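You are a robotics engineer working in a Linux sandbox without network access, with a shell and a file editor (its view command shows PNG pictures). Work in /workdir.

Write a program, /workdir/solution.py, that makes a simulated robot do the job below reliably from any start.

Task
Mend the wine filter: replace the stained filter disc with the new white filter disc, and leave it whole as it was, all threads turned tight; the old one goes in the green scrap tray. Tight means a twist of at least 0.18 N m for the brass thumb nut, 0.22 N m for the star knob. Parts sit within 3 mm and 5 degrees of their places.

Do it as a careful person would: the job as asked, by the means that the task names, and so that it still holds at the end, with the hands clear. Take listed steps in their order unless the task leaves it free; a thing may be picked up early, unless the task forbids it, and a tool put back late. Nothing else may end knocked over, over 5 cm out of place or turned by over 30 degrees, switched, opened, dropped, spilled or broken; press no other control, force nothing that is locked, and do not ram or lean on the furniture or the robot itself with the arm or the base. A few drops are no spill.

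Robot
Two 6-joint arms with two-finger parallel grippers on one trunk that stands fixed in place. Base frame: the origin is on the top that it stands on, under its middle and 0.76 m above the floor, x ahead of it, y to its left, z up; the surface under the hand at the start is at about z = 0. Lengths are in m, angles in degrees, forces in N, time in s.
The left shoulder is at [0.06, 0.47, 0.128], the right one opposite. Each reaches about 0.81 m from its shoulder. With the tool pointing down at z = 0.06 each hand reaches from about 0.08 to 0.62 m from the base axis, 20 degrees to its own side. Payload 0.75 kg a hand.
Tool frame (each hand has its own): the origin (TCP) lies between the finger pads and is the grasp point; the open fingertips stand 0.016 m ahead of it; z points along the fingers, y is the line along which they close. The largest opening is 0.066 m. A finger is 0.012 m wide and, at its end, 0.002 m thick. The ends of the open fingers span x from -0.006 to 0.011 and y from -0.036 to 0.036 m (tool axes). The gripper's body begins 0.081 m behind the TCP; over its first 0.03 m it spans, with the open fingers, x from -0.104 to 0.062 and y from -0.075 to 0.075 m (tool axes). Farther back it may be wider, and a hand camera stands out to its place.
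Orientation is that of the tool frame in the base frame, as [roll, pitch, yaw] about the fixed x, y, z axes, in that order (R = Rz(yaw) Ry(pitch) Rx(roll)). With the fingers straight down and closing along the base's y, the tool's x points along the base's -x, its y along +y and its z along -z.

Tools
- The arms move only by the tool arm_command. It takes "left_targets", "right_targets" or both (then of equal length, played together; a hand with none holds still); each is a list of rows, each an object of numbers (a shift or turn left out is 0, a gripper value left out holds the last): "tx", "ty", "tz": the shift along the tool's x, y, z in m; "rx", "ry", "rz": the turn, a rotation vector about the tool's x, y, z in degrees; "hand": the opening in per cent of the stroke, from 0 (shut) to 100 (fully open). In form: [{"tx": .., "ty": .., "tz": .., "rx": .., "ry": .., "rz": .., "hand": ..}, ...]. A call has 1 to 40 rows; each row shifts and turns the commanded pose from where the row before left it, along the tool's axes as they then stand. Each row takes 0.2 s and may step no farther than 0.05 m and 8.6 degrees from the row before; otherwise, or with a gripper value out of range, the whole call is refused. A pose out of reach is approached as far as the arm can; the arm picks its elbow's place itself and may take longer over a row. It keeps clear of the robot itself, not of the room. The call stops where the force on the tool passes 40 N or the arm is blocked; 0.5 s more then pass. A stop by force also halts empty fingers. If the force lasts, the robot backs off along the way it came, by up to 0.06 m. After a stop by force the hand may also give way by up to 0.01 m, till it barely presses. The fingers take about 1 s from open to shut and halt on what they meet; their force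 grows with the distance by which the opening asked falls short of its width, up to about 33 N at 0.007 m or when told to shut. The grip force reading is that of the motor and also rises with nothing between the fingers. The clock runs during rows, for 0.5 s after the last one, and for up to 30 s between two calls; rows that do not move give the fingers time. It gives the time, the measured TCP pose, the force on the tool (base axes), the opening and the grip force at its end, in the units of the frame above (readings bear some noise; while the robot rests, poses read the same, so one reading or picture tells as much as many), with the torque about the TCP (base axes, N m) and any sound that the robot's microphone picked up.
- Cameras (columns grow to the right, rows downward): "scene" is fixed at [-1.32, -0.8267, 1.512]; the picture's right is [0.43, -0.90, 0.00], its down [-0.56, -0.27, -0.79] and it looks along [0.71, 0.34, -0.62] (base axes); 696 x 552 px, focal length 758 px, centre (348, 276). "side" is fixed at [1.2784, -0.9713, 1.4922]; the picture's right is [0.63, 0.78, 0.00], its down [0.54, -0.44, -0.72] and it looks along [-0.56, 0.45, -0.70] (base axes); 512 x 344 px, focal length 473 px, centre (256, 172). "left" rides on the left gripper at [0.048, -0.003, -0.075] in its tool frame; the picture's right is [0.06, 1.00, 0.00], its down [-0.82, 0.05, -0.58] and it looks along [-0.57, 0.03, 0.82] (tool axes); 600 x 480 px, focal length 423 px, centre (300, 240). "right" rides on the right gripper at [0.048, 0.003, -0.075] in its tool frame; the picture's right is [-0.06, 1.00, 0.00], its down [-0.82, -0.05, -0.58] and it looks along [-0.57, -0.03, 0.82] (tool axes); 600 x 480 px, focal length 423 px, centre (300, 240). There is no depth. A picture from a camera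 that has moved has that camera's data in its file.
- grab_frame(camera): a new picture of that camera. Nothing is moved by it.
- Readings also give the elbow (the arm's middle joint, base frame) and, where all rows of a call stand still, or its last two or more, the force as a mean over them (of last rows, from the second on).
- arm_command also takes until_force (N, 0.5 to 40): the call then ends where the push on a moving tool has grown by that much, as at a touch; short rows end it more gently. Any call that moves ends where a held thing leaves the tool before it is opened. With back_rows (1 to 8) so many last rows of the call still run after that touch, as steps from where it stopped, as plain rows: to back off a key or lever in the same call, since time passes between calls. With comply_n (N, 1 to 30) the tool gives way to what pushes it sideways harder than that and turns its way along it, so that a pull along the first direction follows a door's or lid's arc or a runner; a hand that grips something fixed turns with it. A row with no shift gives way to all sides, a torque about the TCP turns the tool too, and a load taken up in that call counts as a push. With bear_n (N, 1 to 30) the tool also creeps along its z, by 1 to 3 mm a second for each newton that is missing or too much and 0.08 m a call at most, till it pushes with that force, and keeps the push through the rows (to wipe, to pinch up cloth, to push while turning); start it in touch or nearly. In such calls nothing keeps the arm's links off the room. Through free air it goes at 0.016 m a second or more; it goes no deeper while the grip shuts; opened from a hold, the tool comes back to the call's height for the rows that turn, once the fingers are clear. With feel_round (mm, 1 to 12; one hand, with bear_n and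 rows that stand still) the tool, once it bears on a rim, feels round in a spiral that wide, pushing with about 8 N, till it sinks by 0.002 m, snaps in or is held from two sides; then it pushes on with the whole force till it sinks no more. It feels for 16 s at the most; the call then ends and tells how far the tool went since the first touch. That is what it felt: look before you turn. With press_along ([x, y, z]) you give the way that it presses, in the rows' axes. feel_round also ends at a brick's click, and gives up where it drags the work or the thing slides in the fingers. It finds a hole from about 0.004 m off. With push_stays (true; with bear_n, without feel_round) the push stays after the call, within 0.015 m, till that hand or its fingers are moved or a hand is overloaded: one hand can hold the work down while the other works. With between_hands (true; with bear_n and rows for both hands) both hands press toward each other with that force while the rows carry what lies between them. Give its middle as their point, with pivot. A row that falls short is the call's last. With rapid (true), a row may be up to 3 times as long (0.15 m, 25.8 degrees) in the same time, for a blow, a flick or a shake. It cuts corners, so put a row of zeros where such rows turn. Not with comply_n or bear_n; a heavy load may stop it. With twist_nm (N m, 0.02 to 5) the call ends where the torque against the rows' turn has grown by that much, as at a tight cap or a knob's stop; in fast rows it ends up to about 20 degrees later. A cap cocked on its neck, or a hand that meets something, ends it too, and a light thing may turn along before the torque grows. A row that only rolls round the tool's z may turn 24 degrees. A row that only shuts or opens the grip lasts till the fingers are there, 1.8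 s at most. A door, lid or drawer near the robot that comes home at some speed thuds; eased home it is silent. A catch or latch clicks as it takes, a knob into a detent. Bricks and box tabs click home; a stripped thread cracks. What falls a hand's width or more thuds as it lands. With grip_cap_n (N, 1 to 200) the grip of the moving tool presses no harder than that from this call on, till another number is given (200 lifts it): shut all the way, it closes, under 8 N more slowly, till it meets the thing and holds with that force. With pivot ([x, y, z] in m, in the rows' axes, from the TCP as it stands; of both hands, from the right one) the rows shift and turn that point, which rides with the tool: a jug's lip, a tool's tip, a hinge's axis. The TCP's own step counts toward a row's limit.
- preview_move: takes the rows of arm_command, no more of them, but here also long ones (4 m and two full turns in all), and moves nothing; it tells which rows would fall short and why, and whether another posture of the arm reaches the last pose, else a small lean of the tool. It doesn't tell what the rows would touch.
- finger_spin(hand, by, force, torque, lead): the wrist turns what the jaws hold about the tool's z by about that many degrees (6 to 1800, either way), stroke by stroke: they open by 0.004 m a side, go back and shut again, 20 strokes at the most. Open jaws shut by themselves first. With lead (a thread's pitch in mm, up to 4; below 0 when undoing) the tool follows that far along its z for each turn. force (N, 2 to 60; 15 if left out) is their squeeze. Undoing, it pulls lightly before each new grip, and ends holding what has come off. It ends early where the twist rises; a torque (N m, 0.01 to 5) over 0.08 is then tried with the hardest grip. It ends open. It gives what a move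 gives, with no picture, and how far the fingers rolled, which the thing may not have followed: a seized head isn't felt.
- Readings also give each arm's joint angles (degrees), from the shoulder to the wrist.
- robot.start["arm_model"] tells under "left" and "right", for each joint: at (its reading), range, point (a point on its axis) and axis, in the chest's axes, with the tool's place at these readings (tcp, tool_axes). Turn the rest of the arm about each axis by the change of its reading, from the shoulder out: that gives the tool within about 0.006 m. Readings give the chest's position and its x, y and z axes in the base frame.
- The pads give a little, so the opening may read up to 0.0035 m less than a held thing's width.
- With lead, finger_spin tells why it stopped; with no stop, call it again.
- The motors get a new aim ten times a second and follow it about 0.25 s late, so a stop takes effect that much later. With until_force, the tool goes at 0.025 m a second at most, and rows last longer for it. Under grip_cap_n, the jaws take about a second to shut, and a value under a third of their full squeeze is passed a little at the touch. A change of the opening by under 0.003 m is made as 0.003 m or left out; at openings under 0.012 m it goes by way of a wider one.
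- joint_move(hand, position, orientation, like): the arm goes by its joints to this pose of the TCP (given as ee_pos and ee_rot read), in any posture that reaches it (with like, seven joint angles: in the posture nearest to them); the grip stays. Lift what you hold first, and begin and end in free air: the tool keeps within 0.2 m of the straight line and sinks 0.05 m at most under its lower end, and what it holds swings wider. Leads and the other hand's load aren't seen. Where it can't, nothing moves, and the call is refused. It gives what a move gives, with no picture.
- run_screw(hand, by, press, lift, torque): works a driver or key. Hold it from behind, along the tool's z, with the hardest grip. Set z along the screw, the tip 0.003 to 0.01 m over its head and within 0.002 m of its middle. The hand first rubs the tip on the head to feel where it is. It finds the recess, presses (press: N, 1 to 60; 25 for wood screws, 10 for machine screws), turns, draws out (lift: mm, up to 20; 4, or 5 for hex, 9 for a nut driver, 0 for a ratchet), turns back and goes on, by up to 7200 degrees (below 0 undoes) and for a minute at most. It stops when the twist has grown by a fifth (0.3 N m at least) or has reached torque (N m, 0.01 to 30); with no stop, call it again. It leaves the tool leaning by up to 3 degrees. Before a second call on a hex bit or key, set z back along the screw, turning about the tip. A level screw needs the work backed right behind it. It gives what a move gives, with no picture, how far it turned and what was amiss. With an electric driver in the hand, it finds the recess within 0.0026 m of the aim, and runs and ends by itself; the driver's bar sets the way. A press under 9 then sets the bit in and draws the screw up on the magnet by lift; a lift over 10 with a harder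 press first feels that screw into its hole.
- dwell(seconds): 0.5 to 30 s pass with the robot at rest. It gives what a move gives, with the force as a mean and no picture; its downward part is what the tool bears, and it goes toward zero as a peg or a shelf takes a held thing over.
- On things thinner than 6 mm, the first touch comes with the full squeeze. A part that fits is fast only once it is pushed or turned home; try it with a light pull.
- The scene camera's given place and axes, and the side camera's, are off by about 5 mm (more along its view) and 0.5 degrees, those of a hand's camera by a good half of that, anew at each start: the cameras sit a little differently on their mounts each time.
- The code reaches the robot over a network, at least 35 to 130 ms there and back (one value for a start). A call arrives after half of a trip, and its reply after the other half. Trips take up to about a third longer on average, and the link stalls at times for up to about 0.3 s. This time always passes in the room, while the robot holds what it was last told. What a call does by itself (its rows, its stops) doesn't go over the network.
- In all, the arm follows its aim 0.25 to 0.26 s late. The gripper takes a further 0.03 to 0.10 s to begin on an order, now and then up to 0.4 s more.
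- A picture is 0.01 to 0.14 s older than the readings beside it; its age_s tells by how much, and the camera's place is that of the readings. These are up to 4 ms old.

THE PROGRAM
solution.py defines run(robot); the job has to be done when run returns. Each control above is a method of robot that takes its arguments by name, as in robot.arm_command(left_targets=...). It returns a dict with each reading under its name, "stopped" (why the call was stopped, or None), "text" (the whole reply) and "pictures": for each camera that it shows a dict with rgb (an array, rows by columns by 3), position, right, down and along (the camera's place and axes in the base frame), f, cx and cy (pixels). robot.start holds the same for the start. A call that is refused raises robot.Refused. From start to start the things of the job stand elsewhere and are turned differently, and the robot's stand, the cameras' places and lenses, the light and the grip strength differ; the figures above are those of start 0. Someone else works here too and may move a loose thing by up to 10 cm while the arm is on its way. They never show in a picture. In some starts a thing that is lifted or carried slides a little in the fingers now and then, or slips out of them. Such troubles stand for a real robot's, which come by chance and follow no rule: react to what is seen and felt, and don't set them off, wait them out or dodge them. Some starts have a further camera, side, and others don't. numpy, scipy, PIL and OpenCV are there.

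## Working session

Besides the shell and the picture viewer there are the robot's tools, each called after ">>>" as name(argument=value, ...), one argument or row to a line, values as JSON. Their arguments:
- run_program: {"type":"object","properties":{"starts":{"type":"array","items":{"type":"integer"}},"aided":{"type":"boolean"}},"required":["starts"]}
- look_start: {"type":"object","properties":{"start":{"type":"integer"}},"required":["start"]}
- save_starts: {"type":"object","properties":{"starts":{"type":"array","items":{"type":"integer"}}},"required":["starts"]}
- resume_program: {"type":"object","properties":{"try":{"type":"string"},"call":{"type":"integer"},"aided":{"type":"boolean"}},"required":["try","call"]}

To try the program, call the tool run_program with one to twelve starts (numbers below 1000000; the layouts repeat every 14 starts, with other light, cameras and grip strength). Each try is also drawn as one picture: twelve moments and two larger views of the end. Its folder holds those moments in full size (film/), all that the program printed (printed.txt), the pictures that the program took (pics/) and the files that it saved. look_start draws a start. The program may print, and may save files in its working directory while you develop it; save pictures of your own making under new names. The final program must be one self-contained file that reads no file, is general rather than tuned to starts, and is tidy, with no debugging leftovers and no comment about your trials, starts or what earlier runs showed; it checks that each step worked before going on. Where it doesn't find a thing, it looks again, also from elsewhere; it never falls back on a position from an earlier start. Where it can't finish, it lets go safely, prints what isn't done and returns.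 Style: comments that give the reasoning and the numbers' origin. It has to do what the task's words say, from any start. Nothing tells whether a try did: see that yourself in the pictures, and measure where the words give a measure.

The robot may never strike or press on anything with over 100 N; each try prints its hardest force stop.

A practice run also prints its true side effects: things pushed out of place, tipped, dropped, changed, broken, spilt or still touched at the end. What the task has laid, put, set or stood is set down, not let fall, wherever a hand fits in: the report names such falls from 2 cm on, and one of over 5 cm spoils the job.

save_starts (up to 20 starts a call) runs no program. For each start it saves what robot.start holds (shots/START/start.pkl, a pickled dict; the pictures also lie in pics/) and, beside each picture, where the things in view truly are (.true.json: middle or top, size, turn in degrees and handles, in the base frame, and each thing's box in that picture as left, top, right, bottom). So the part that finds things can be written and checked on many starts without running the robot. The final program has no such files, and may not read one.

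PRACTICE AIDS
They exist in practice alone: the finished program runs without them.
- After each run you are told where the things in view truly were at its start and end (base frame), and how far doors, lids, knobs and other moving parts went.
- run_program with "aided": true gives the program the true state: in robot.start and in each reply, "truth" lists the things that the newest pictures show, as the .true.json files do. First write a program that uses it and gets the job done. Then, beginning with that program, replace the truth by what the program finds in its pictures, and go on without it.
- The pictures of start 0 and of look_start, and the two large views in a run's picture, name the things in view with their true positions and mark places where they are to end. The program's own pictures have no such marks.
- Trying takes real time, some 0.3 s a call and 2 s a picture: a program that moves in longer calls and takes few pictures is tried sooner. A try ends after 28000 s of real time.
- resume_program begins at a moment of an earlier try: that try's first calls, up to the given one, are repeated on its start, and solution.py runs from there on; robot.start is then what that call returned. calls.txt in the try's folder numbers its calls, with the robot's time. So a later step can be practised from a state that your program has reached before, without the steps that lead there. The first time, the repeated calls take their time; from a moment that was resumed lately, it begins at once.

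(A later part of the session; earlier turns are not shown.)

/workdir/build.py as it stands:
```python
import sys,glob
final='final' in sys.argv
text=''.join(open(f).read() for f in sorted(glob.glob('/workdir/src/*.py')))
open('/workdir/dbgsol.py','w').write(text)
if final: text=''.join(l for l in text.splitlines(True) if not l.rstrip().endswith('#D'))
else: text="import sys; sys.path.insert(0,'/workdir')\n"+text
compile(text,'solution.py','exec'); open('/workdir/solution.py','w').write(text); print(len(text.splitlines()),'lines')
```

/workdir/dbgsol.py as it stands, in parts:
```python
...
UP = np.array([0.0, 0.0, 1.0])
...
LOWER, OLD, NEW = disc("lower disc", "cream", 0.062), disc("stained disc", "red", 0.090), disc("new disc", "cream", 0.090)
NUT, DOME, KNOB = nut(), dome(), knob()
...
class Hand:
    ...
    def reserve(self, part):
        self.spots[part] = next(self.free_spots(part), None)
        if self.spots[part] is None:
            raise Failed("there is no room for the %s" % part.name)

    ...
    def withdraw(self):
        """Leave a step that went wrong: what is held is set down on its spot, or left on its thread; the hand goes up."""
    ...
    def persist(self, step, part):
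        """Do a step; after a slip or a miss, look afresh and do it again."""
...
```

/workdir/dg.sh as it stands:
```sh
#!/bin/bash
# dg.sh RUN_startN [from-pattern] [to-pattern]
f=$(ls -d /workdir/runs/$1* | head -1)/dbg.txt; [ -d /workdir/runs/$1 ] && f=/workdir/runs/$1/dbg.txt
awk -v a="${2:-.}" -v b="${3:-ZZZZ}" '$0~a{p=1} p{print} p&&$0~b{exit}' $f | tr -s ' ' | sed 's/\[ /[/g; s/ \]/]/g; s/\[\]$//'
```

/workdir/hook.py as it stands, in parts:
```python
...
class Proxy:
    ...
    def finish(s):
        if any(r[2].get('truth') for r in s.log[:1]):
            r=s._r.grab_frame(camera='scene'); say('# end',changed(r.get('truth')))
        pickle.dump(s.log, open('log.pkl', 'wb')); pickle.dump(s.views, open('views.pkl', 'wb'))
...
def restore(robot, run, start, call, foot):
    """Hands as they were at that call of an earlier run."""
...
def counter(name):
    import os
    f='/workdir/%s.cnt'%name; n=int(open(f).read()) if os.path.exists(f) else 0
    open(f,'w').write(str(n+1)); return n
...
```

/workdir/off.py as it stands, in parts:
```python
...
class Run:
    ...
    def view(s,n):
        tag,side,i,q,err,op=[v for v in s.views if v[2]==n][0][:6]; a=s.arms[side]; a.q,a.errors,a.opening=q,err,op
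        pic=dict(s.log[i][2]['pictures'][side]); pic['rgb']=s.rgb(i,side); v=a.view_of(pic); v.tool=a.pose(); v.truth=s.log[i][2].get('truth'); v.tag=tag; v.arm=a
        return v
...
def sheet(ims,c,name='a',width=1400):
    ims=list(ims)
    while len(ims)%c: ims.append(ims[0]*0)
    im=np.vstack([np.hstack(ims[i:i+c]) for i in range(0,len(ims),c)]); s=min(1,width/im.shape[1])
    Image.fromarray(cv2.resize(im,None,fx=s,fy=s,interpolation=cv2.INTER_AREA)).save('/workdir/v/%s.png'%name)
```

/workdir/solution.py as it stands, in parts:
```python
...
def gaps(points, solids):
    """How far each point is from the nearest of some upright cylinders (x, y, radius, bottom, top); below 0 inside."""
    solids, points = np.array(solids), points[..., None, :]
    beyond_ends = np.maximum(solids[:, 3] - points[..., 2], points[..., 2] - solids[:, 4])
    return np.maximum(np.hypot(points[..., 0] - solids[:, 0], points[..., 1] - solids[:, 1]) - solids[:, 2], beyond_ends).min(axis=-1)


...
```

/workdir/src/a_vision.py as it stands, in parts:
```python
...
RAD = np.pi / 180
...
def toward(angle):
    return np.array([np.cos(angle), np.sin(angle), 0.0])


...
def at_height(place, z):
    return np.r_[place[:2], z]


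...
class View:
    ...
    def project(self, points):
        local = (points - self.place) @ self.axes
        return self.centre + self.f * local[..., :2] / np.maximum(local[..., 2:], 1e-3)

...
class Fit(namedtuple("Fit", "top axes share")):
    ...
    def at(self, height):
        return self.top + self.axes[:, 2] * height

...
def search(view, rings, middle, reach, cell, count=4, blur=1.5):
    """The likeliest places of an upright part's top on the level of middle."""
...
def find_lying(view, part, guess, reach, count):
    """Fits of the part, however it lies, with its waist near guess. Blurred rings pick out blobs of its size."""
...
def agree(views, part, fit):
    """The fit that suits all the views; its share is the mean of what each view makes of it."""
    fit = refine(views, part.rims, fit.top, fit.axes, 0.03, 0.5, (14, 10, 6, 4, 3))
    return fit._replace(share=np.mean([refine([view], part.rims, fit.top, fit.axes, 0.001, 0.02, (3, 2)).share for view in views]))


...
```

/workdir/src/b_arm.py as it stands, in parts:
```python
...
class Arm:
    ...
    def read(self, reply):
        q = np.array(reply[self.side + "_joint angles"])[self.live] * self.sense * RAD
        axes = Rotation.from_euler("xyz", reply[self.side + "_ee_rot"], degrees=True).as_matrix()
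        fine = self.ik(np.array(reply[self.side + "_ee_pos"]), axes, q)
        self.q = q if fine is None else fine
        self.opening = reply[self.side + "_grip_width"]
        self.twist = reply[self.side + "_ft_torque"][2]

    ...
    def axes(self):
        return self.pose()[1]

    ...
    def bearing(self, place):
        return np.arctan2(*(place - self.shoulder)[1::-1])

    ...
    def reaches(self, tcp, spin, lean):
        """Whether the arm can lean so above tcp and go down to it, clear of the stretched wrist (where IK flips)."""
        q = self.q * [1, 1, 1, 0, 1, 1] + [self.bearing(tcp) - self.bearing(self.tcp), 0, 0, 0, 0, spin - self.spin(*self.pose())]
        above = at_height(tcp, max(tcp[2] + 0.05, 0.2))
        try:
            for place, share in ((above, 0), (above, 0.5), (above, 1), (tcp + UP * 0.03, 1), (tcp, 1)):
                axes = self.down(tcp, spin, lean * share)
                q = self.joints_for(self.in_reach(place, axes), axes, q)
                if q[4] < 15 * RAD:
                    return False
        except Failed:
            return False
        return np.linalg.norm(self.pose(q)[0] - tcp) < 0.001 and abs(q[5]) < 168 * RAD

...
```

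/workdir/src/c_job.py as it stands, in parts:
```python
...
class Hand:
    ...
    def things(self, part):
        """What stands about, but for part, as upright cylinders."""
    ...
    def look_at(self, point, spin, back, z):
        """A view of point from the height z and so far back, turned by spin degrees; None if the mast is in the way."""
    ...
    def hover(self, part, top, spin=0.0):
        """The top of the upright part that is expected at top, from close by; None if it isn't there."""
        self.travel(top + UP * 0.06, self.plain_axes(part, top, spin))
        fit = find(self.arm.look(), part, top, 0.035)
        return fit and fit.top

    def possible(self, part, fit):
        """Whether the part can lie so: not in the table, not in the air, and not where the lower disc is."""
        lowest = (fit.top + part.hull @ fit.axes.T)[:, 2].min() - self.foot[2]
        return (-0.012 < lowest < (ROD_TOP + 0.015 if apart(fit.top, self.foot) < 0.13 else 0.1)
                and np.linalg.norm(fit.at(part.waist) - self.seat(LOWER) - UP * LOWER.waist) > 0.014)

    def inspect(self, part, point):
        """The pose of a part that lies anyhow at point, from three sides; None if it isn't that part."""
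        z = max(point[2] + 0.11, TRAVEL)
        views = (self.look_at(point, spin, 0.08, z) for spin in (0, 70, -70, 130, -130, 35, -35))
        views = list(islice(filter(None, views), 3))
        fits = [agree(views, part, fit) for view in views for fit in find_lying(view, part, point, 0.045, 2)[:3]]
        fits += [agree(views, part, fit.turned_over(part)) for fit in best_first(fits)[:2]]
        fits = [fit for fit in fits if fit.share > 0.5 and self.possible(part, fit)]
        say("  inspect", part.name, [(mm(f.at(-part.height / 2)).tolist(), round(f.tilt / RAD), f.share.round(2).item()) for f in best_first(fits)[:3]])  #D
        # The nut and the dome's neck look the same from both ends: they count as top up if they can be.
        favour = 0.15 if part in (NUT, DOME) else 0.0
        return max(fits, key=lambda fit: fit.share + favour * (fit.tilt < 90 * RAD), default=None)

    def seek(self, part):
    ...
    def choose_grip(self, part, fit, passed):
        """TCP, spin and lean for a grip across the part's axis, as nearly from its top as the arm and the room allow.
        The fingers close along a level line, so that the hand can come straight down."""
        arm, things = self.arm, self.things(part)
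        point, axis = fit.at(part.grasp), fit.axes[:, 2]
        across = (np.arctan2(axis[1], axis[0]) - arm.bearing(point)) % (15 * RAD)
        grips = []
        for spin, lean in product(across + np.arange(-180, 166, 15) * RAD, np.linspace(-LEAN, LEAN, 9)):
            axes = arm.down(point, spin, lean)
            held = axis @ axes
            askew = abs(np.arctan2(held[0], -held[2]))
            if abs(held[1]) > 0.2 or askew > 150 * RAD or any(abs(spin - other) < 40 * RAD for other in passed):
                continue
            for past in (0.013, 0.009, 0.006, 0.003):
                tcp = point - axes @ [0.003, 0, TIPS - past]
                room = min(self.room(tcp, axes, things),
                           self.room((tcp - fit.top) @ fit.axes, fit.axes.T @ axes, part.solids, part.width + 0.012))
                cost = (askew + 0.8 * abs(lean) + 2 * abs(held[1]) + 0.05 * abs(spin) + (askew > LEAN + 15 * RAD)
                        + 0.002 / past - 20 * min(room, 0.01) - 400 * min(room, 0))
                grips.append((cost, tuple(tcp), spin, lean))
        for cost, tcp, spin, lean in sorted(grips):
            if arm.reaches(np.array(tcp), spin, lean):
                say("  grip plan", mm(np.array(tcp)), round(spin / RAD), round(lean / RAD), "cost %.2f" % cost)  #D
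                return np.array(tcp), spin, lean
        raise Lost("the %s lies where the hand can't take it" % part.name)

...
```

```bash
cd /workdir && python3 - <<'E'
s=open('src/b_arm.py').read()
s=s.replace("if q[4] < 15 * RAD:","if q[4] < 20 * RAD or abs(q[3]) > 100 * RAD:")
open('src/b_arm.py','w').write(s)
s=open('src/c_job.py').read()
s=s.replace('''                room = min(self.room(tcp, axes, things),
                           self.room((tcp - fit.top) @ fit.axes, fit.axes.T @ axes, part.solids, part.width + 0.012))
''','''                if self.room((tcp - fit.top) @ fit.axes, fit.axes.T @ axes, part.solids, part.width + 0.014) < -0.0015:
                    continue
                room = self.room(tcp, axes, things)
''')
open('src/c_job.py','w').write(s)
E
python3 build.py; python3 t_ly2.py | cut -c1-150; for r in 027 029 030 032 033; do tail -n 2 runs/${r}_start3/calls.txt | cut -c1-150; done; grep -n "grab_frame" runs/032_start3/calls.txt | awk '{print $1,$2,$3,$4,$5}' | tr '\n' ';' | cut -c1-1500
```

```text
1299 lines
marks left 116 [ 0.2 -2.8  1.9]
marks right 116 [-2.8 -2.6  0.1]
27 star knob 90 |  d[0 3 4] t83 s0.71 0.5s spin 53 lean -45 askew 38 past 13 room 10 -> [419. 170.] -60 38 0.0s
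28 star knob 0 |  d[0 0 1] t0 s0.69 1.5s spin 8 lean 0 askew 0 past 13 room 15 -> [419. 170.] -90 0 0.2s
29 star knob 180 |  d[0 0 1] t179 s0.68 1.1s spin -32 lean -45 askew 135 past 6 room 1 -> [419. 170.] -60 45 0.2s
30 star knob 0 |  d[0 1 1] t0 s0.80 1.1s spin -22 lean 0 askew -0 past 9 room 8 -> [419. 170.] -90 0 0.2s
32 thumb nut 169 |  d[0 0 1] t11 s0.74 0.8s spin -22 lean 0 askew 11 past 6 room 0 -> [406. 280.] -90 11 0.2s
32 new disc 62 |  d[0 0 1] t63 s0.88 1.7s spin -3 lean -34 askew 29 past 9 room 26 -> [338. 361.] -90 29 0.0s
32 dome 180 |  d[0 0 5] t179 s0.79 1.0s the dome lies where the hand can't take it
32 star knob 180 |  d[0 0 0] t180 s0.70 1.0s spin -88 lean 34 askew -146 past 6 room 0 -> [419. 170.] -60 -45 0.1s
33 thumb nut 11 |  d[0 0 0] t10 s0.74 0.8s spin -52 lean 0 askew 10 past 6 room -0 -> [406. 280.] -90 10 0.2s
33 dome 49 |  d[0 0 1] t49 s0.87 1.1s spin 21 lean -45 askew 4 past 6 room 48 -> [ 86. 172.] -90 4 0.0s
33 new disc 180 |  d[ 0  0 -1] t180 s0.89 1.1s the new disc lies where the hand can't take it
33 star knob 180 |  d[-1  2  2] t158 s0.55 1.3s spin 31 lean 22 askew -138 past 3 room -9 -> [419. 170.] -60 -45 0.1s
{'dome': array([ 85.9, 171.7,   0.7]), 'star knob': array([419.2, 169.7,   0.7]), 'thumb nut': array([406.4, 279.5,   0.7])}
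151 211.7 s grab_frame
152 211.8 s grab_frame
163 228.2 s grab_frame
164 228.2 s grab_frame
157 216.7 s grab_frame
158 216.8 s grab_frame
481 637.0 s grab_frame
482 637.1 s grab_frame
510 653.6 s grab_frame
511 653.7 s grab_frame
9:9 11.6 s grab_frame ;12:12 14.8 s grab_frame ;15:15 18.7 s grab_frame ;18:18 22.7 s grab_frame ;22:22 27.2 s grab_frame ;25:25 32.9 s grab_frame ;28:28 39.2 s grab_frame ;30:30 41.0 s grab_frame ;34:34 47.1 s grab_frame ;36:36 49.6 s grab_frame ;38:38 53.0 s grab_frame ;41:41 56.4 s grab_frame ;46:46 60.5 s grab_frame ;58:58 78.9 s grab_frame ;72:72 99.3 s grab_frame ;88:88 121.0 s grab_frame ;102:102 141.4 s grab_frame ;115:115 160.8 s grab_frame ;129:129 180.9 s grab_frame ;143:143 200.9 s grab_frame ;156:156 217.2 s grab_frame ;162:162 222.1 s grab_frame ;171:171 233.6 s grab_frame ;184:184 249.4 s grab_frame ;188:188 252.4 s grab_frame ;202:202 272.2 s grab_frame ;215:215 291.2 s grab_frame ;228:228 310.3 s grab_frame ;244:244 332.2 s grab_frame ;258:258 352.2 s grab_frame ;271:271 371.4 s grab_frame ;288:288 394.7 s grab_frame ;302:302 414.5 s grab_frame ;304:304 417.5 s grab_frame ;307:307 421.2 s grab_frame ;309:309 424.0 s grab_frame ;311:311 426.3 s grab_frame ;313:313 429.0 s grab_frame ;315:315 431.4 s grab_frame ;319:319 437.7 s grab_frame ;321:321 441.2 s grab_frame ;326:326 445.1 s grab_frame ;340:340 461.3 s grab_frame ;350:350 470.9 s grab_frame ;356:356 481.2 s grab_frame ;359:359 485.6 s grab_frame ;361:361 489.4 s grab_frame ;366:366 493.3 s grab_frame ;378:378 509.8 s grab_frame ;381:381 512.4 s grab_frame ;384:384 515.4 s grab_frame ;387:387 519.6 s grab_frame ;390:390 524.0 s grab_frame ;395:395 528.0 s grab_frame ;405:405 542.2 s grab_frame ;408:408 5
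```

```bash
cd /workdir && cat > ex_rec.py <<'E'
import sys; sys.path.insert(0,'/workdir')
from dbgsol import *
import hook
def run(robot):
    robot=Proxy(robot)
    try:
        t=robot.start['t']; print('t',t)
        w,r=hook.restore(robot,26,3,0,[0.2389,-0.0106,0.0007])
        w.board=np.array([.264,.2044,0.0007]); w.places={NEW:w.board+UP*.042}
        for p in (DOME,KNOB,NUT): w.reserve(p)
        if t<400:
            w.stack=[LOWER,OLD,NUT,DOME]; w.fallen.add(KNOB); w.places[KNOB]=w.foot+[0,.06,.18]
            w.withdraw(); w.persist(w.take_off,KNOB)
        else:
            w.stack=[LOWER]; w.places.update({NUT:np.array([.4062,.2797,.0157]),DOME:np.array([.0857,.1719,.0967]),KNOB:np.array([.419,.17,.0277])})
            todo=open('/workdir/scen.txt').read().split()
            todo=todo[hook.counter('rec')%len(todo)].split(',')
            w.withdraw()
            for k in todo:
                part=globals()[k[1:]]
                if k[0]=='f': w.fallen.add(part); w.places[part]=w.foot+[0,.06,.18]; (part in w.spots or w.reserve(part)); w.persist(w.take_off,part)
                else: w.persist(w.put_on,part)
        print('done')
    except Failed as e: print('failed',e)
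    finally: robot.finish()
E
cp ex_rec.py solution.py; echo "fNUT,pNEW,pNUT" > scen.txt; rm -f rec.cnt; grep -E "^(38[0-9]|41[0-9]) " runs/032_start3/calls.txt | cut -c1-30 | tr '\n' ';'; echo; grep -E "^(41[0-9]) " runs/033_start3/calls.txt | cut -c1-30 | tr '\n' ';'
```

```text
380 512.3 s arm_command;381 512.4 s grab_frame;382 514.0 s arm_command;383 515.3 s arm_command;384 515.4 s grab_frame;385 517.8 s arm_command;386 519.6 s arm_command;387 519.6 s grab_frame;388 521.2 s arm_command;389 524.0 s arm_command;410 547.6 s arm_command;411 547.6 s grab_frame;412 550.0 s arm_command;413 551.8 s arm_command;414 551.9 s grab_frame;415 553.5 s arm_command;416 556.4 s arm_command;417 556.5 s grab_frame;418 557.5 s arm_command;419 558.5 s arm_command;
410 547.5 s arm_command;411 547.5 s grab_frame;412 549.1 s arm_command;413 550.5 s arm_command;414 550.5 s grab_frame;415 552.1 s arm_command;416 554.9 s arm_command;417 555.0 s grab_frame;418 556.0 s arm_command;419 557.0 s arm_command;
```

>>> resume_program(
  try="029_start3",
  call=163,
  aided=true,
)

```text
start 3: the program ran to its end; ended at 357 s after 105 calls; force stops 0; side effects: none; picture: runs/034_start3/film.png
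truly, at the start (base frame, m): white filter disc middle [0.245, -0.007, 0.048], turned -90.0 degrees; white filter disc middle [0.27, 0.208, 0.028], turned -90.0 degrees; filter dome middle [0.245, -0.007, 0.078], turned -90.0 degrees; brass thumb nut middle [0.245, -0.007, 0.097], turned -90.0 degrees; star knob middle [0.245, -0.007, 0.14], turned -90.0 degrees; stained filter disc middle [0.245, -0.007, 0.076], turned -90.0 degrees; green scrap tray top [0.27, -0.274, 0.004], turned -91.0 degrees; wine filter base middle [0.245, -0.007, 0.067], turned -90.0 degrees; scrap tray middle [0.27, -0.274, 0.014], turned -91.0 degrees; disc board middle [0.27, 0.208, 0.015], turned -90.0 degrees; wine filter leaflet middle [0.553, -0.396, 0.133], turned -90.0 degrees; glass middle [0.584, 0.134, 0.045], turned -176.0 degrees; water carafe middle [0.61, 0.278, 0.105], turned 180.0 degrees
truly, at the end (base frame, m): white filter disc middle [0.245, -0.007, 0.048], turned -90.0 degrees; white filter disc middle [0.27, 0.208, 0.028], turned -90.0 degrees; filter dome middle [0.245, -0.007, 0.078], turned -90.0 degrees; brass thumb nut middle [0.245, -0.007, 0.097], turned -90.0 degrees; star knob middle [0.426, 0.174, 0.014], turned -162.0 degrees; stained filter disc middle [0.245, -0.007, 0.076], turned -90.0 degrees; green scrap tray top [0.27, -0.274, 0.004], turned -91.0 degrees; glass middle [0.584, 0.134, 0.045], turned -176.0 degrees; disc board middle [0.27, 0.208, 0.015], turned -90.0 degrees; water carafe middle [0.61, 0.278, 0.105], turned 180.0 degrees; wine filter base middle [0.245, -0.007, 0.067], turned -90.0 degrees; orange middle [0.52, 0.463, 0.038], turned -177.0 degrees; fruit bowl middle [0.555, 0.453, 0.036], turned -180.0 degrees; apple middle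 [0.592, 0.454, 0.037], turned -179.0 degrees; scrap tray middle [0.27, -0.274, 0.014], turned -91.0 degrees; wine filter leaflet middle [0.553, -0.396, 0.133], turned -90.0 degrees
t 228.2
done
```

```bash
cd /workdir; ./dg.sh 034_start3 | grep -v -E "nudge|l move|marks" | cut -c1-190
```

```text
6 234 SEEK star knob
8 238 roll 147 q6 2.9 lead 0.55 [144.6 117.4 320.] T -0.09 0.0655
10 240 # lookouts white (245, -7, 48) t0 y-90.0; white (270, 208, 28) t0 y-90.0; dome (245, -7, 78) t0 y-90.0; nut (245, -7, 97) t0 y-90.0; knob (99, 170, 14) t180 y165.0; stained (245, -7, 
10 240 candidate [93.4 165.8 11.4] 158 0.90
12 244 # look_at 
13 246 roll 85 q6 88.8 lead 0.39 [84.9 245.7 198.6] T -0.14 0.0655
15 248 # look_at 
16 250 roll -170 q6 -80.7 lead -0.68 [14.9 183.9 201.4] T 0.1 0.0655
18 252 # look_at 
18 252 inspect star knob [([92.8, 165.9, 4.8], 5, 0.77), ([93.3, 165.2, 15.1], 176, 0.76), ([92.8, 165.9, 4.9], 5, 0.76)]
18 252 STAND UP star knob [93.7 165.1 18.3] 5
18 252 grip plan [95.5 163.7 19.3] 45 0 cost 0.43
19 256 roll 130 q6 48.2 lead 0.47 [166.8 199.1 200.2] T -0.11 0.0655
23 260 # stand_up star knob 
23 260 last look [0.1 0.4 -1.] 0.67
32 269 ready [0.6 0.7 0.]
33 270 grip 0.0392 [95.9 163.5 19.9]
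36 274 PUT star knob [419.2 169.7 0.7]
38 278 # in_hand star knob knob (425, 173, 61) t175 y-167.0; glass (584, 134, 45) t0 y-176.0; water carafe (610, 278, 105) t0 y180.0; orange (520, 463, 38) t17 y-177.0; fruit bowl (555, 453,
38 278 find star knob [417.4 170.7 68.4] d [-2.9 1.9 2.6] share 0.50 [0.3 -0.1]
38 278 held star knob [4.6 0.6 -1.8] slid [2.9 1.3 -2.8] [-5. -0.2] share 0.50 0.0392
45 285 blocked at [425.2 167. 20.5]
45 285 down at [1.4 -1.3 -5.8]
51 294 roll -185 q6 -151.4 lead -0.42 [425.8 166.9 201.7] T 0.09 0.066
53 296 # hover star knob knob (404, 125, 14) t180 y-167.0
53 296 find star knob [403.4 134.3 21.9] d [-17.2 -34.1 -5.8] share 0.18 [-0. 0.]
53 296 SEEK star knob
55 301 roll 155 q6 2.8 lead 0.13 [413.4 173.2 318.7] T -0.12 0.066
57 302 # lookouts knob (392, 103, 14) t180 y-167.0
57 302 candidate [386.6 100. 12.5] 155 0.96
59 305 # look_at 
60 307 roll 79 q6 82.1 lead 0.62 [330.9 157.9 197.9] T -0.1 0.066
62 308 # look_at 
63 311 roll -158 q6 -75.7 lead -0.29 [312.7 71.2 199.9] T 0.15 0.066
65 312 # look_at 
65 312 inspect star knob [([386.3, 99.0, 4.5], 3, 0.81), ([386.3, 99.0, 4.5], 4, 0.8), ([386.0, 98.8, 4.5], 3, 0.76)]
65 312 STAND UP star knob [386.5 98.3 18.] 3
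65 312 grip plan [387.2 95.9 19.] -26 0 cost 0.39
66 315 roll 53 q6 -22.4 lead 0.22 [425. 171. 201.5] T -0.12 0.066
70 319 # stand_up star knob 
70 319 last look [-0.2 0.3 -1.] 0.59
78 327 ready [-0.1 0. -0.3]
79 329 grip 0.0395 [387. 96. 17.9]
84 334 PUT star knob [419.2 169.7 0.7]
86 337 # in_hand star knob knob (425, 177, 64) t177 y-163.0
86 337 find star knob [418.3 174.4 69.3] d [-0.5 1.1 1.8] share 0.61 [-2.9 2.2]
86 337 held star knob [3.8 -0.1 -0.5] slid [1.2 -0.1 -1.9] [0.4 -2.] share 0.61 0.0395
96 347 blocked at [421.4 166.2 18.9]
96 347 down at [0.7 0. -8.5]
102 355 roll -125 q6 -151.0 lead -0.39 [423.6 166.1 199.8] T 0.08 0.066
104 357 # hover star knob knob (426, 174, 14) t180 y-162.0
104 357 find star knob [420.1 169.9 17.1] d [0.1 0.2 -10.6] share 0.82 [-0. 0.]
104 357 # end 
```

```bash
cd /workdir && python3 - <<'E'
s=open('src/c_job.py').read()
s=s.replace('''        return fit and fit.top

    def possible(self, part, fit):''','''        return fit.top if fit and abs(fit.top[2] - top[2]) < 0.006 else None

    def possible(self, part, fit, sunk):''')
s=s.replace("return (-0.012 < lowest","return (-sunk < lowest")
s=s.replace("self.look_at(point, spin, 0.08, z)","self.look_at(point, spin, 0.04 + 0.7 * (z - point[2]), z)")
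s=s.replace("if fit.share > 0.5 and self.possible(part, fit)]\n        say","if fit.share > 0.5 and self.possible(part, fit, 0.005)]\n        say")
s=s.replace("if fit.share > 0.5 and self.possible(part, fit)]","if fit.share > 0.5 and self.possible(part, fit, 0.03)]")
s=s.replace('''        # The nut and the dome's neck look the same from both ends: they count as top up if they can be.
        favour = 0.15 if part in (NUT, DOME) else 0.0
        return max(fits, key=lambda fit: fit.share + favour * (fit.tilt < 90 * RAD), default=None)
''','''        things = self.things(part)

        def merit(fit):
            # A part rests on something. The nut and the dome's neck look the same from both ends: they count as
            # top up if they can be.
            rests = abs(gaps(fit.top + part.hull @ fit.axes.T, things).min()) < 0.004
            return fit.share + 0.08 * rests + 0.2 * (part in (NUT, DOME) and fit.tilt < 90 * RAD)

        return max(fits, key=merit, default=None)
''')
open('src/c_job.py','w').write(s)
E
python3 build.py; cp ex_rec.py solution.py
```

```text
1305 lines
```

>>> resume_program(
  try="029_start3",
  call=163,
  aided=true,
)

```text
start 3: the program ran to its end; ended at 434 s after 149 calls; force stops 0; side effects: none; picture: runs/035_start3/film.png
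truly, at the start (base frame, m): white filter disc middle [0.245, -0.007, 0.048], turned -90.0 degrees; white filter disc middle [0.27, 0.208, 0.028], turned -90.0 degrees; filter dome middle [0.245, -0.007, 0.078], turned -90.0 degrees; brass thumb nut middle [0.245, -0.007, 0.097], turned -90.0 degrees; star knob middle [0.245, -0.007, 0.14], turned -90.0 degrees; stained filter disc middle [0.245, -0.007, 0.076], turned -90.0 degrees; green scrap tray top [0.27, -0.274, 0.004], turned -91.0 degrees; wine filter base middle [0.245, -0.007, 0.067], turned -90.0 degrees; scrap tray middle [0.27, -0.274, 0.014], turned -91.0 degrees; disc board middle [0.27, 0.208, 0.015], turned -90.0 degrees; wine filter leaflet middle [0.553, -0.396, 0.133], turned -90.0 degrees; glass middle [0.584, 0.134, 0.045], turned -176.0 degrees; water carafe middle [0.61, 0.278, 0.105], turned 180.0 degrees
truly, at the end (base frame, m): white filter disc middle [0.245, -0.007, 0.048], turned -90.0 degrees; white filter disc middle [0.27, 0.208, 0.028], turned -90.0 degrees; filter dome middle [0.245, -0.007, 0.078], turned -90.0 degrees; brass thumb nut middle [0.245, -0.007, 0.097], turned -90.0 degrees; star knob middle [0.427, 0.173, 0.014], turned 55.0 degrees; stained filter disc middle [0.245, -0.007, 0.076], turned -90.0 degrees; green scrap tray top [0.27, -0.274, 0.004], turned -91.0 degrees; glass middle [0.584, 0.134, 0.045], turned -176.0 degrees; disc board middle [0.27, 0.208, 0.015], turned -90.0 degrees; water carafe middle [0.61, 0.278, 0.105], turned 180.0 degrees; wine filter base middle [0.245, -0.007, 0.067], turned -90.0 degrees; orange middle [0.52, 0.463, 0.038], turned -177.0 degrees; fruit bowl middle [0.555, 0.453, 0.036], turned -180.0 degrees; apple middle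 [0.592, 0.454, 0.037], turned -179.0 degrees; scrap tray middle [0.27, -0.274, 0.014], turned -91.0 degrees; wine filter leaflet middle [0.553, -0.396, 0.133], turned -90.0 degrees
t 228.2
done
```

```bash
cd /workdir; cat > dq.sh <<'E'
#!/bin/bash
# brief log
/workdir/dg.sh "$@" | grep -v -E "nudge|[lr] move|marks|roll|# look_at *$" | sed -E 's/; (glass|water|orange|apple|fruit|disc board|board|leaflet|base|scrap|green)[^;]*//g' | cut -c1-170
E
chmod +x dq.sh; ./dq.sh 035_start3
```

```text
6 234 SEEK star knob
10 240 # lookouts white (245, -7, 48) t0 y-90.0; white (270, 208, 28) t0 y-90.0; dome (245, -7, 78) t0 y-90.0; nut (245, -7, 97) t0 y-90.0; knob (99, 170, 14) t180 y165.0
10 240 candidate [94. 165. 9.8] 158 0.97
16 254 # look_at water carafe (610, 278, 105) t0 y180.0
18 256 inspect star knob [([92.9, 165.7, 14.1], 178, 0.79), ([92.9, 165.7, 14.1], 178, 0.79), ([92.9, 165.7, 14.1], 178, 0.79)]
18 256 STAND UP star knob [92.5 165.8 0.6] 178
18 256 grip plan [88. 167.1 18.8] 67 -45 cost 4.40
23 267 # stand_up star knob 
23 267 last look [-0.4 0.5 0.1] 0.66
33 277 ready [-0.5 -0. 0.4]
34 278 grip 0.0394 [87.9 167.7 19.2]
41 291 PUT star knob [419.2 169.7 0.7]
48 300 blocked at [423.9 185.8 25.3]
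48 300 down at [1.5 -1.7 0.1]
53 307 SEEK star knob
57 312 # lookouts knob (434, 184, 20) t90 y-10.0
57 312 candidate [426. 177.1 29.5] 54 0.75
65 325 inspect star knob [([427.6, 179.9, 20.5], 90, 0.68), ([427.7, 179.9, 20.5], 90, 0.68), ([427.7, 179.9, 20.5], 91, 0.68)]
65 325 STAND UP star knob [425.4 166.6 20.4] 90
65 325 grip plan [426.2 171.3 21.3] -61 34 cost 1.56
69 332 # stand_up star knob 
69 332 last look [-0.1 0.3 -0.1] 0.40
77 340 ready [-0.1 -0.2 0.7]
78 342 grip 0.0383 [425.1 172.9 19.6]
86 353 PUT star knob [419.2 169.7 0.7]
93 361 blocked at [419.8 169.7 23.1]
93 361 down at [0.6 -1.3 -1.5]
101 372 # hover star knob knob (400, 126, 13) t0 y65.0
101 372 find star knob [399.1 129.8 27.6] d [-20.7 -38.6 -0.1] share 0.15 [-0. 0.]
101 372 SEEK star knob
105 378 # lookouts knob (390, 108, 14) t0 y66.0
105 378 candidate [384.7 103.6 16.7] 20 0.91
113 392 inspect star knob [([384.4, 103.9, 14.6], 1, 0.82), ([384.4, 103.9, 14.6], 1, 0.82), ([384.4, 103.9, 14.6], 1, 0.82)]
113 392 STAND UP star knob [384.3 104. 28.1] 1
113 392 grip plan [385.9 101.4 26.1] -10 0 cost 0.07
118 399 # stand_up star knob 
118 399 last look [0.1 0.1 -0.3] 0.69
126 407 ready [-0.1 -0.4 1.5]
127 409 grip 0.0394 [384.9 101.8 24.3]
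132 415 PUT star knob [419.2 169.7 0.7]
134 418 # in_hand star knob knob (425, 177, 52) t1 y55.0
134 418 find star knob [418.6 173.9 67.1] d [-0.3 0.2 0.6] share 0.90 [0.4 -1.1]
134 418 held star knob [3.6 0.2 -4.] slid [0.4 -0.2 -0.6] [-0.2 0.1] share 0.90 0.0394
140 424 blocked at [421.6 166.1 24.]
140 424 down at [1.3 -0.2 0.4]
148 434 # hover star knob knob (427, 173, 14) t0 y55.0
148 434 find star knob [420.4 168.9 27.4] d [-0.2 -0.6 -0.3] share 0.91 [0. -0.]
148 434 # end 
```

```bash
cd /workdir && echo "fNUT,pNEW,pNUT fNEW,fNUT fDOME" > scen.txt; rm -f rec.cnt
```

```text
(no output)
```

>>> resume_program(
  try="032_start3",
  call=387,
  aided=true,
)

```text
start 3: the program ran to its end; ended at 1039 s after 410 calls; force stops 0; side effects: filter nut is still touched; picture: runs/036_start3/film.png
truly, at the start (base frame, m): white filter disc middle [0.245, -0.007, 0.048], turned -90.0 degrees; white filter disc middle [0.27, 0.208, 0.028], turned -90.0 degrees; filter dome middle [0.245, -0.007, 0.078], turned -90.0 degrees; brass thumb nut middle [0.245, -0.007, 0.097], turned -90.0 degrees; star knob middle [0.245, -0.007, 0.14], turned -90.0 degrees; stained filter disc middle [0.245, -0.007, 0.076], turned -90.0 degrees; green scrap tray top [0.27, -0.274, 0.004], turned -91.0 degrees; wine filter base middle [0.245, -0.007, 0.067], turned -90.0 degrees; scrap tray middle [0.27, -0.274, 0.014], turned -91.0 degrees; disc board middle [0.27, 0.208, 0.015], turned -90.0 degrees; wine filter leaflet middle [0.553, -0.396, 0.133], turned -90.0 degrees; glass middle [0.584, 0.134, 0.045], turned -176.0 degrees; water carafe middle [0.61, 0.278, 0.105], turned 180.0 degrees
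truly, at the end (base frame, m): white filter disc middle [0.245, -0.006, 0.048], turned -30.0 degrees; white filter disc middle [0.245, -0.006, 0.076], turned 129.0 degrees; filter dome middle [0.092, 0.174, 0.048], turned -105.0 degrees; brass thumb nut middle [0.246, -0.008, 0.107], turned -162.0 degrees; star knob middle [0.426, 0.172, 0.014], turned 68.0 degrees; stained filter disc middle [0.273, -0.267, 0.018], turned -116.0 degrees; green scrap tray top [0.27, -0.274, 0.004], turned -92.0 degrees; wine filter base middle [0.245, -0.007, 0.067], turned -90.0 degrees; disc board middle [0.27, 0.208, 0.015], turned -90.0 degrees; scrap tray middle [0.27, -0.274, 0.014], turned -92.0 degrees; wine filter leaflet middle [0.553, -0.396, 0.133], turned -90.0 degrees; glass middle [0.584, 0.134, 0.045], turned -176.0 degrees
t 519.6
Trying again: the thumb nut's thread doesn't take
Trying again: the thumb nut's thread doesn't take
Trying again: the thumb nut's thread doesn't take
Trying again: the thumb nut's thread doesn't take
Trying again: the thumb nut's thread doesn't take
Trying again: the thumb nut's thread doesn't take
failed the thumb nut couldn't be brought to its place
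```

>>> resume_program(
  try="032_start3",
  call=414,
  aided=true,
)

```text
start 3: the program ran to its end; ended at 685 s after 103 calls; force stops 0; side effects: none; picture: runs/037_start3/film.png
truly, at the start (base frame, m): white filter disc middle [0.245, -0.007, 0.048], turned -90.0 degrees; white filter disc middle [0.27, 0.208, 0.028], turned -90.0 degrees; filter dome middle [0.245, -0.007, 0.078], turned -90.0 degrees; brass thumb nut middle [0.245, -0.007, 0.097], turned -90.0 degrees; star knob middle [0.245, -0.007, 0.14], turned -90.0 degrees; stained filter disc middle [0.245, -0.007, 0.076], turned -90.0 degrees; green scrap tray top [0.27, -0.274, 0.004], turned -91.0 degrees; wine filter base middle [0.245, -0.007, 0.067], turned -90.0 degrees; scrap tray middle [0.27, -0.274, 0.014], turned -91.0 degrees; disc board middle [0.27, 0.208, 0.015], turned -90.0 degrees; wine filter leaflet middle [0.553, -0.396, 0.133], turned -90.0 degrees; glass middle [0.584, 0.134, 0.045], turned -176.0 degrees; water carafe middle [0.61, 0.278, 0.105], turned 180.0 degrees
truly, at the end (base frame, m): 
t 551.9
done
```

>>> resume_program(
  try="033_start3",
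  call=414,
  aided=true,
)

```text
start 3: the program ran to its end; ended at 615 s after 40 calls; force stops 0; side effects: none; picture: runs/038_start3/film.png
truly, at the start (base frame, m): white filter disc middle [0.245, -0.007, 0.048], turned -90.0 degrees; white filter disc middle [0.27, 0.208, 0.028], turned -90.0 degrees; filter dome middle [0.245, -0.007, 0.078], turned -90.0 degrees; brass thumb nut middle [0.245, -0.007, 0.097], turned -90.0 degrees; star knob middle [0.245, -0.007, 0.14], turned -90.0 degrees; stained filter disc middle [0.245, -0.007, 0.076], turned -90.0 degrees; green scrap tray top [0.27, -0.274, 0.004], turned -91.0 degrees; wine filter base middle [0.245, -0.007, 0.067], turned -90.0 degrees; scrap tray middle [0.27, -0.274, 0.014], turned -91.0 degrees; disc board middle [0.27, 0.208, 0.015], turned -90.0 degrees; wine filter leaflet middle [0.553, -0.396, 0.133], turned -90.0 degrees; glass middle [0.584, 0.134, 0.045], turned -176.0 degrees; water carafe middle [0.61, 0.278, 0.105], turned 180.0 degrees
truly, at the end (base frame, m): white filter disc middle [0.245, -0.007, 0.049], turned -87.0 degrees; white filter disc middle [0.27, 0.208, 0.028], turned -90.0 degrees; filter dome middle [0.203, 0.045, 0.116], turned -104.0 degrees; brass thumb nut middle [0.27, 0.016, 0.053], turned 65.0 degrees; star knob middle [0.426, 0.172, 0.014], turned 68.0 degrees; stained filter disc middle [0.273, -0.267, 0.018], turned -116.0 degrees; green scrap tray top [0.27, -0.274, 0.004], turned -92.0 degrees; wine filter base middle [0.245, -0.007, 0.067], turned -90.0 degrees; scrap tray middle [0.27, -0.274, 0.014], turned -92.0 degrees; disc board middle [0.27, 0.208, 0.015], turned -90.0 degrees; wine filter leaflet middle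 [0.553, -0.396, 0.133], turned -90.0 degrees
t 550.5
failed the dome lies where the hand can't take it
```

```bash
cd /workdir; for r in 036 037 038; do echo == $r; ./dq.sh ${r}_start3 | grep -v -E "find|ready|grip 0|held|# seize|# in_hand|blocked" | head -50; done
```

```text
== 036
6 525 SEEK thumb nut
10 530 # lookouts white (245, -7, 49) t4 y-89.0; white (270, 208, 28) t0 y-90.0; dome (92, 174, 48) t0 y-105.0; nut (260, 24, 53) t169 y-102.0; knob (426, 172, 14) t0 y68
10 530 candidate [256.9 11.7 45.1] 15 0.88
12 534 # look_at glass (584, 134, 45) t0 y-176.0
15 537 # look_at orange (520, 463, 38) t17 y-177.0
18 543 inspect thumb nut [([253.8, 20.2, 53.8], 12, 0.72), ([253.8, 20.2, 53.8], 168, 0.69), ([253.8, 20.2, 53.8], 12, 0.69)]
18 543 STAND UP thumb nut [253.9 21.8 61.1] 12
18 543 grip plan [253.8 17.2 63.8] -25 0 cost 0.57
23 551 # stand_up thumb nut 
23 551 last look [0.3 0.6 0.4] 0.86
36 564 PUT thumb nut [406.4 279.5 0.7]
44 575 down at [0. -1.2 -3.9]
52 585 # hover thumb nut 
56 592 # hover new disc 
56 592 PICK new disc
68 604 FIT new disc
84 620 fitted new disc [-0.4 -0.6 -0.5]
89 624 # hover new disc 
89 624 SEATED new disc [-0.7 0.2 -0.3]
93 633 # hover thumb nut 
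93 633 PICK thumb nut
105 644 FIT thumb nut
119 659 fitted thumb nut [-0.2 -0.5 -8.6]
123 668 AGAIN the thumb nut's thread doesn't take
129 674 PUT thumb nut [406.4 279.5 0.7]
137 684 down at [0.6 0. -0.7]
147 698 # hover new disc nut (413, 283, 8) t180 y-18.0
147 698 SEATED new disc [-0.2 0. -0.3]
151 706 # hover thumb nut 
151 706 PICK thumb nut
167 721 FIT thumb nut
178 734 fitted thumb nut [-0.1 -0.3 -8.4]
183 744 AGAIN the thumb nut's thread doesn't take
189 750 PUT thumb nut [406.4 279.5 0.7]
197 761 down at [0.8 0.2 -0.9]
207 775 # hover new disc nut (413, 284, 8) t180 y41.0
207 775 SEATED new disc [-0.3 0. -0.4]
211 783 # hover thumb nut 
211 783 PICK thumb nut
224 795 FIT thumb nut
235 807 fitted thumb nut [0.4 -0.1 -7.]
239 816 AGAIN the thumb nut's thread doesn't take
243 820 PUT thumb nut [406.4 279.5 0.7]
251 830 down at [0.4 -0.2 -0.3]
261 844 # hover new disc nut (414, 283, 8) t180 y97.0
261 844 SEATED new disc [0.6 0.1 -0.3]
265 852 # hover thumb nut 
265 852 PICK thumb nut
277 863 FIT thumb nut
289 877 fitted thumb nut [0.1 -0.7 -7.9]
== 037
6 557 SEEK new disc
10 563 # lookouts white (245, -7, 49) t4 y-88.0; white (233, 34, 79) t62 y-132.0; dome (92, 174, 48) t0 y-105.0; nut (260, 24, 53) t169 y-101.0; knob (426, 172, 14) t0 y6
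10 563 candidate [231. 18.7 71.7] 119 0.78
15 571 # look_at water carafe (610, 278, 105) t0 y180.0
18 577 inspect new disc [([227.4, 29.8, 80.3], 62, 0.67), ([227.5, 29.8, 80.3], 63, 0.67), ([231.1, 20.2, 74.4], 119, 0.65)]
18 577 STAND UP new disc [223.6 41.6 86.8] 62
18 577 grip plan [224.8 37.9 91.5] -3 -34 cost 0.99
23 586 # stand_up new disc 
23 586 last look [0.2 -0. -1.2] 0.77
41 609 PUT new disc [338.5 361.3 0.7]
49 617 down at [-0.1 0.2 -1.1]
56 625 # hover new disc white (344, 365, 14) t0 y-62.0
56 625 SEEK thumb nut
59 630 # lookouts white (245, -7, 49) t4 y-87.0
59 630 candidate [259.4 6.7 42.7] 165 0.92
67 642 inspect thumb nut [([256.2, 16.9, 53.8], 170, 0.69), ([256.2, 17.0, 53.9], 169, 0.68), ([256.2, 17.0, 53.9], 10, 0.68)]
67 642 STAND UP thumb nut [256.7 18.2 61.3] 10
67 642 grip plan [255.1 14.2 63.9] -45 0 cost 0.55
72 650 # stand_up thumb nut 
72 650 last look [0.6 0.8 0.3] 0.82
85 664 PUT thumb nut [406.4 279.5 0.7]
94 675 down at [-0.8 -0. -3.2]
102 685 # hover thumb nut 
102 685 # end 
== 038
6 556 SEEK dome
10 561 # lookouts white (245, -7, 49) t4 y-87.0; white (270, 208, 28) t0 y-90.0; dome (203, 45, 116) t49 y-104.0; nut (270, 16, 53) t11 y65.0; knob (426, 172, 14) t0 y68.
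10 561 candidate [280.1 187.9 -19.9] 176 0.81
12 564 # look_at orange (520, 463, 38) t17 y-177.0
18 575 # look_at water carafe (610, 278, 105) t0 y180.0
18 575 inspect dome 
18 575 candidate [241.6 -27.1 43.2] 93 0.76
27 591 inspect dome 
31 600 # lookouts 
31 600 candidate [275.9 -4.2 34.1] 170 0.83
39 614 inspect dome [([269.3, 9.5, 93.6], 175, 0.52)]
39 614 STAND UP dome [265. 10.6 45.8] 175
39 614 # end 
```

```bash
cd /workdir
cat > t_d.py <<'E'
from t_ly import *
R=Run(38,3); c=np.array([0.203,0.045,0.116])-[.006,.004,0]; ims=[]
neck=np.array([0.1781,0.0655,0.1476]) 
V=[Run(33,3).view(n) for n in (57,60)]; f=agree(V,DOME,find_lying(V[0],DOME,c+[0,0,.03],.06,3)[0]); neck=f.at(DOME.waist); print(mm(neck))
for n in (10,31):
    v=R.view(n); im=v.raw.copy(); tcp=v.tool[0]; middle=tcp+0.12*toward(v.arm.bearing(tcp))
    cv2.circle(im,tuple(v.project(neck).astype(int)),40,(255,0,0),1)
    for z,col in ((0.02,(0,255,0)),(0.11,(0,0,255))):
        P=search(v,DOME.rings,at_height(middle,z+.006),0.25,0.018/8,15)
        print(n,z,[int(np.linalg.norm(v.project(p)-v.project(neck))) for p in P])
        for k,p in enumerate(P): cv2.putText(im,str(k),tuple(v.project(p).astype(int)),0,0.5,col,1)
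    ims.append(im)
    print([(mm(f.at(DOME.waist)-neck).round().tolist(),round(f.share,2)) for f in find_lying(v,DOME,neck,0.01,1)[:3]])
sheet(ims,2)
E
python3 t_d.py
```

```text
[177.9  65.8 144. ]
10 0.02 [237, 288, 58, 293, 90, 78]
10 0.11 [237, 290]
[]
31 0.02 [231, 56, 1, 51, 67, 44, 31, 33, 31]
31 0.11 [231, 2, 68, 35, 60, 51, 45, 129, 33, 162, 72]
[([-1.0, -1.0, -1.0], np.float64(0.77)), ([-1.0, -1.0, -1.0], np.float64(0.76)), ([0.0, -1.0, -0.0], np.float64(0.74))]
```

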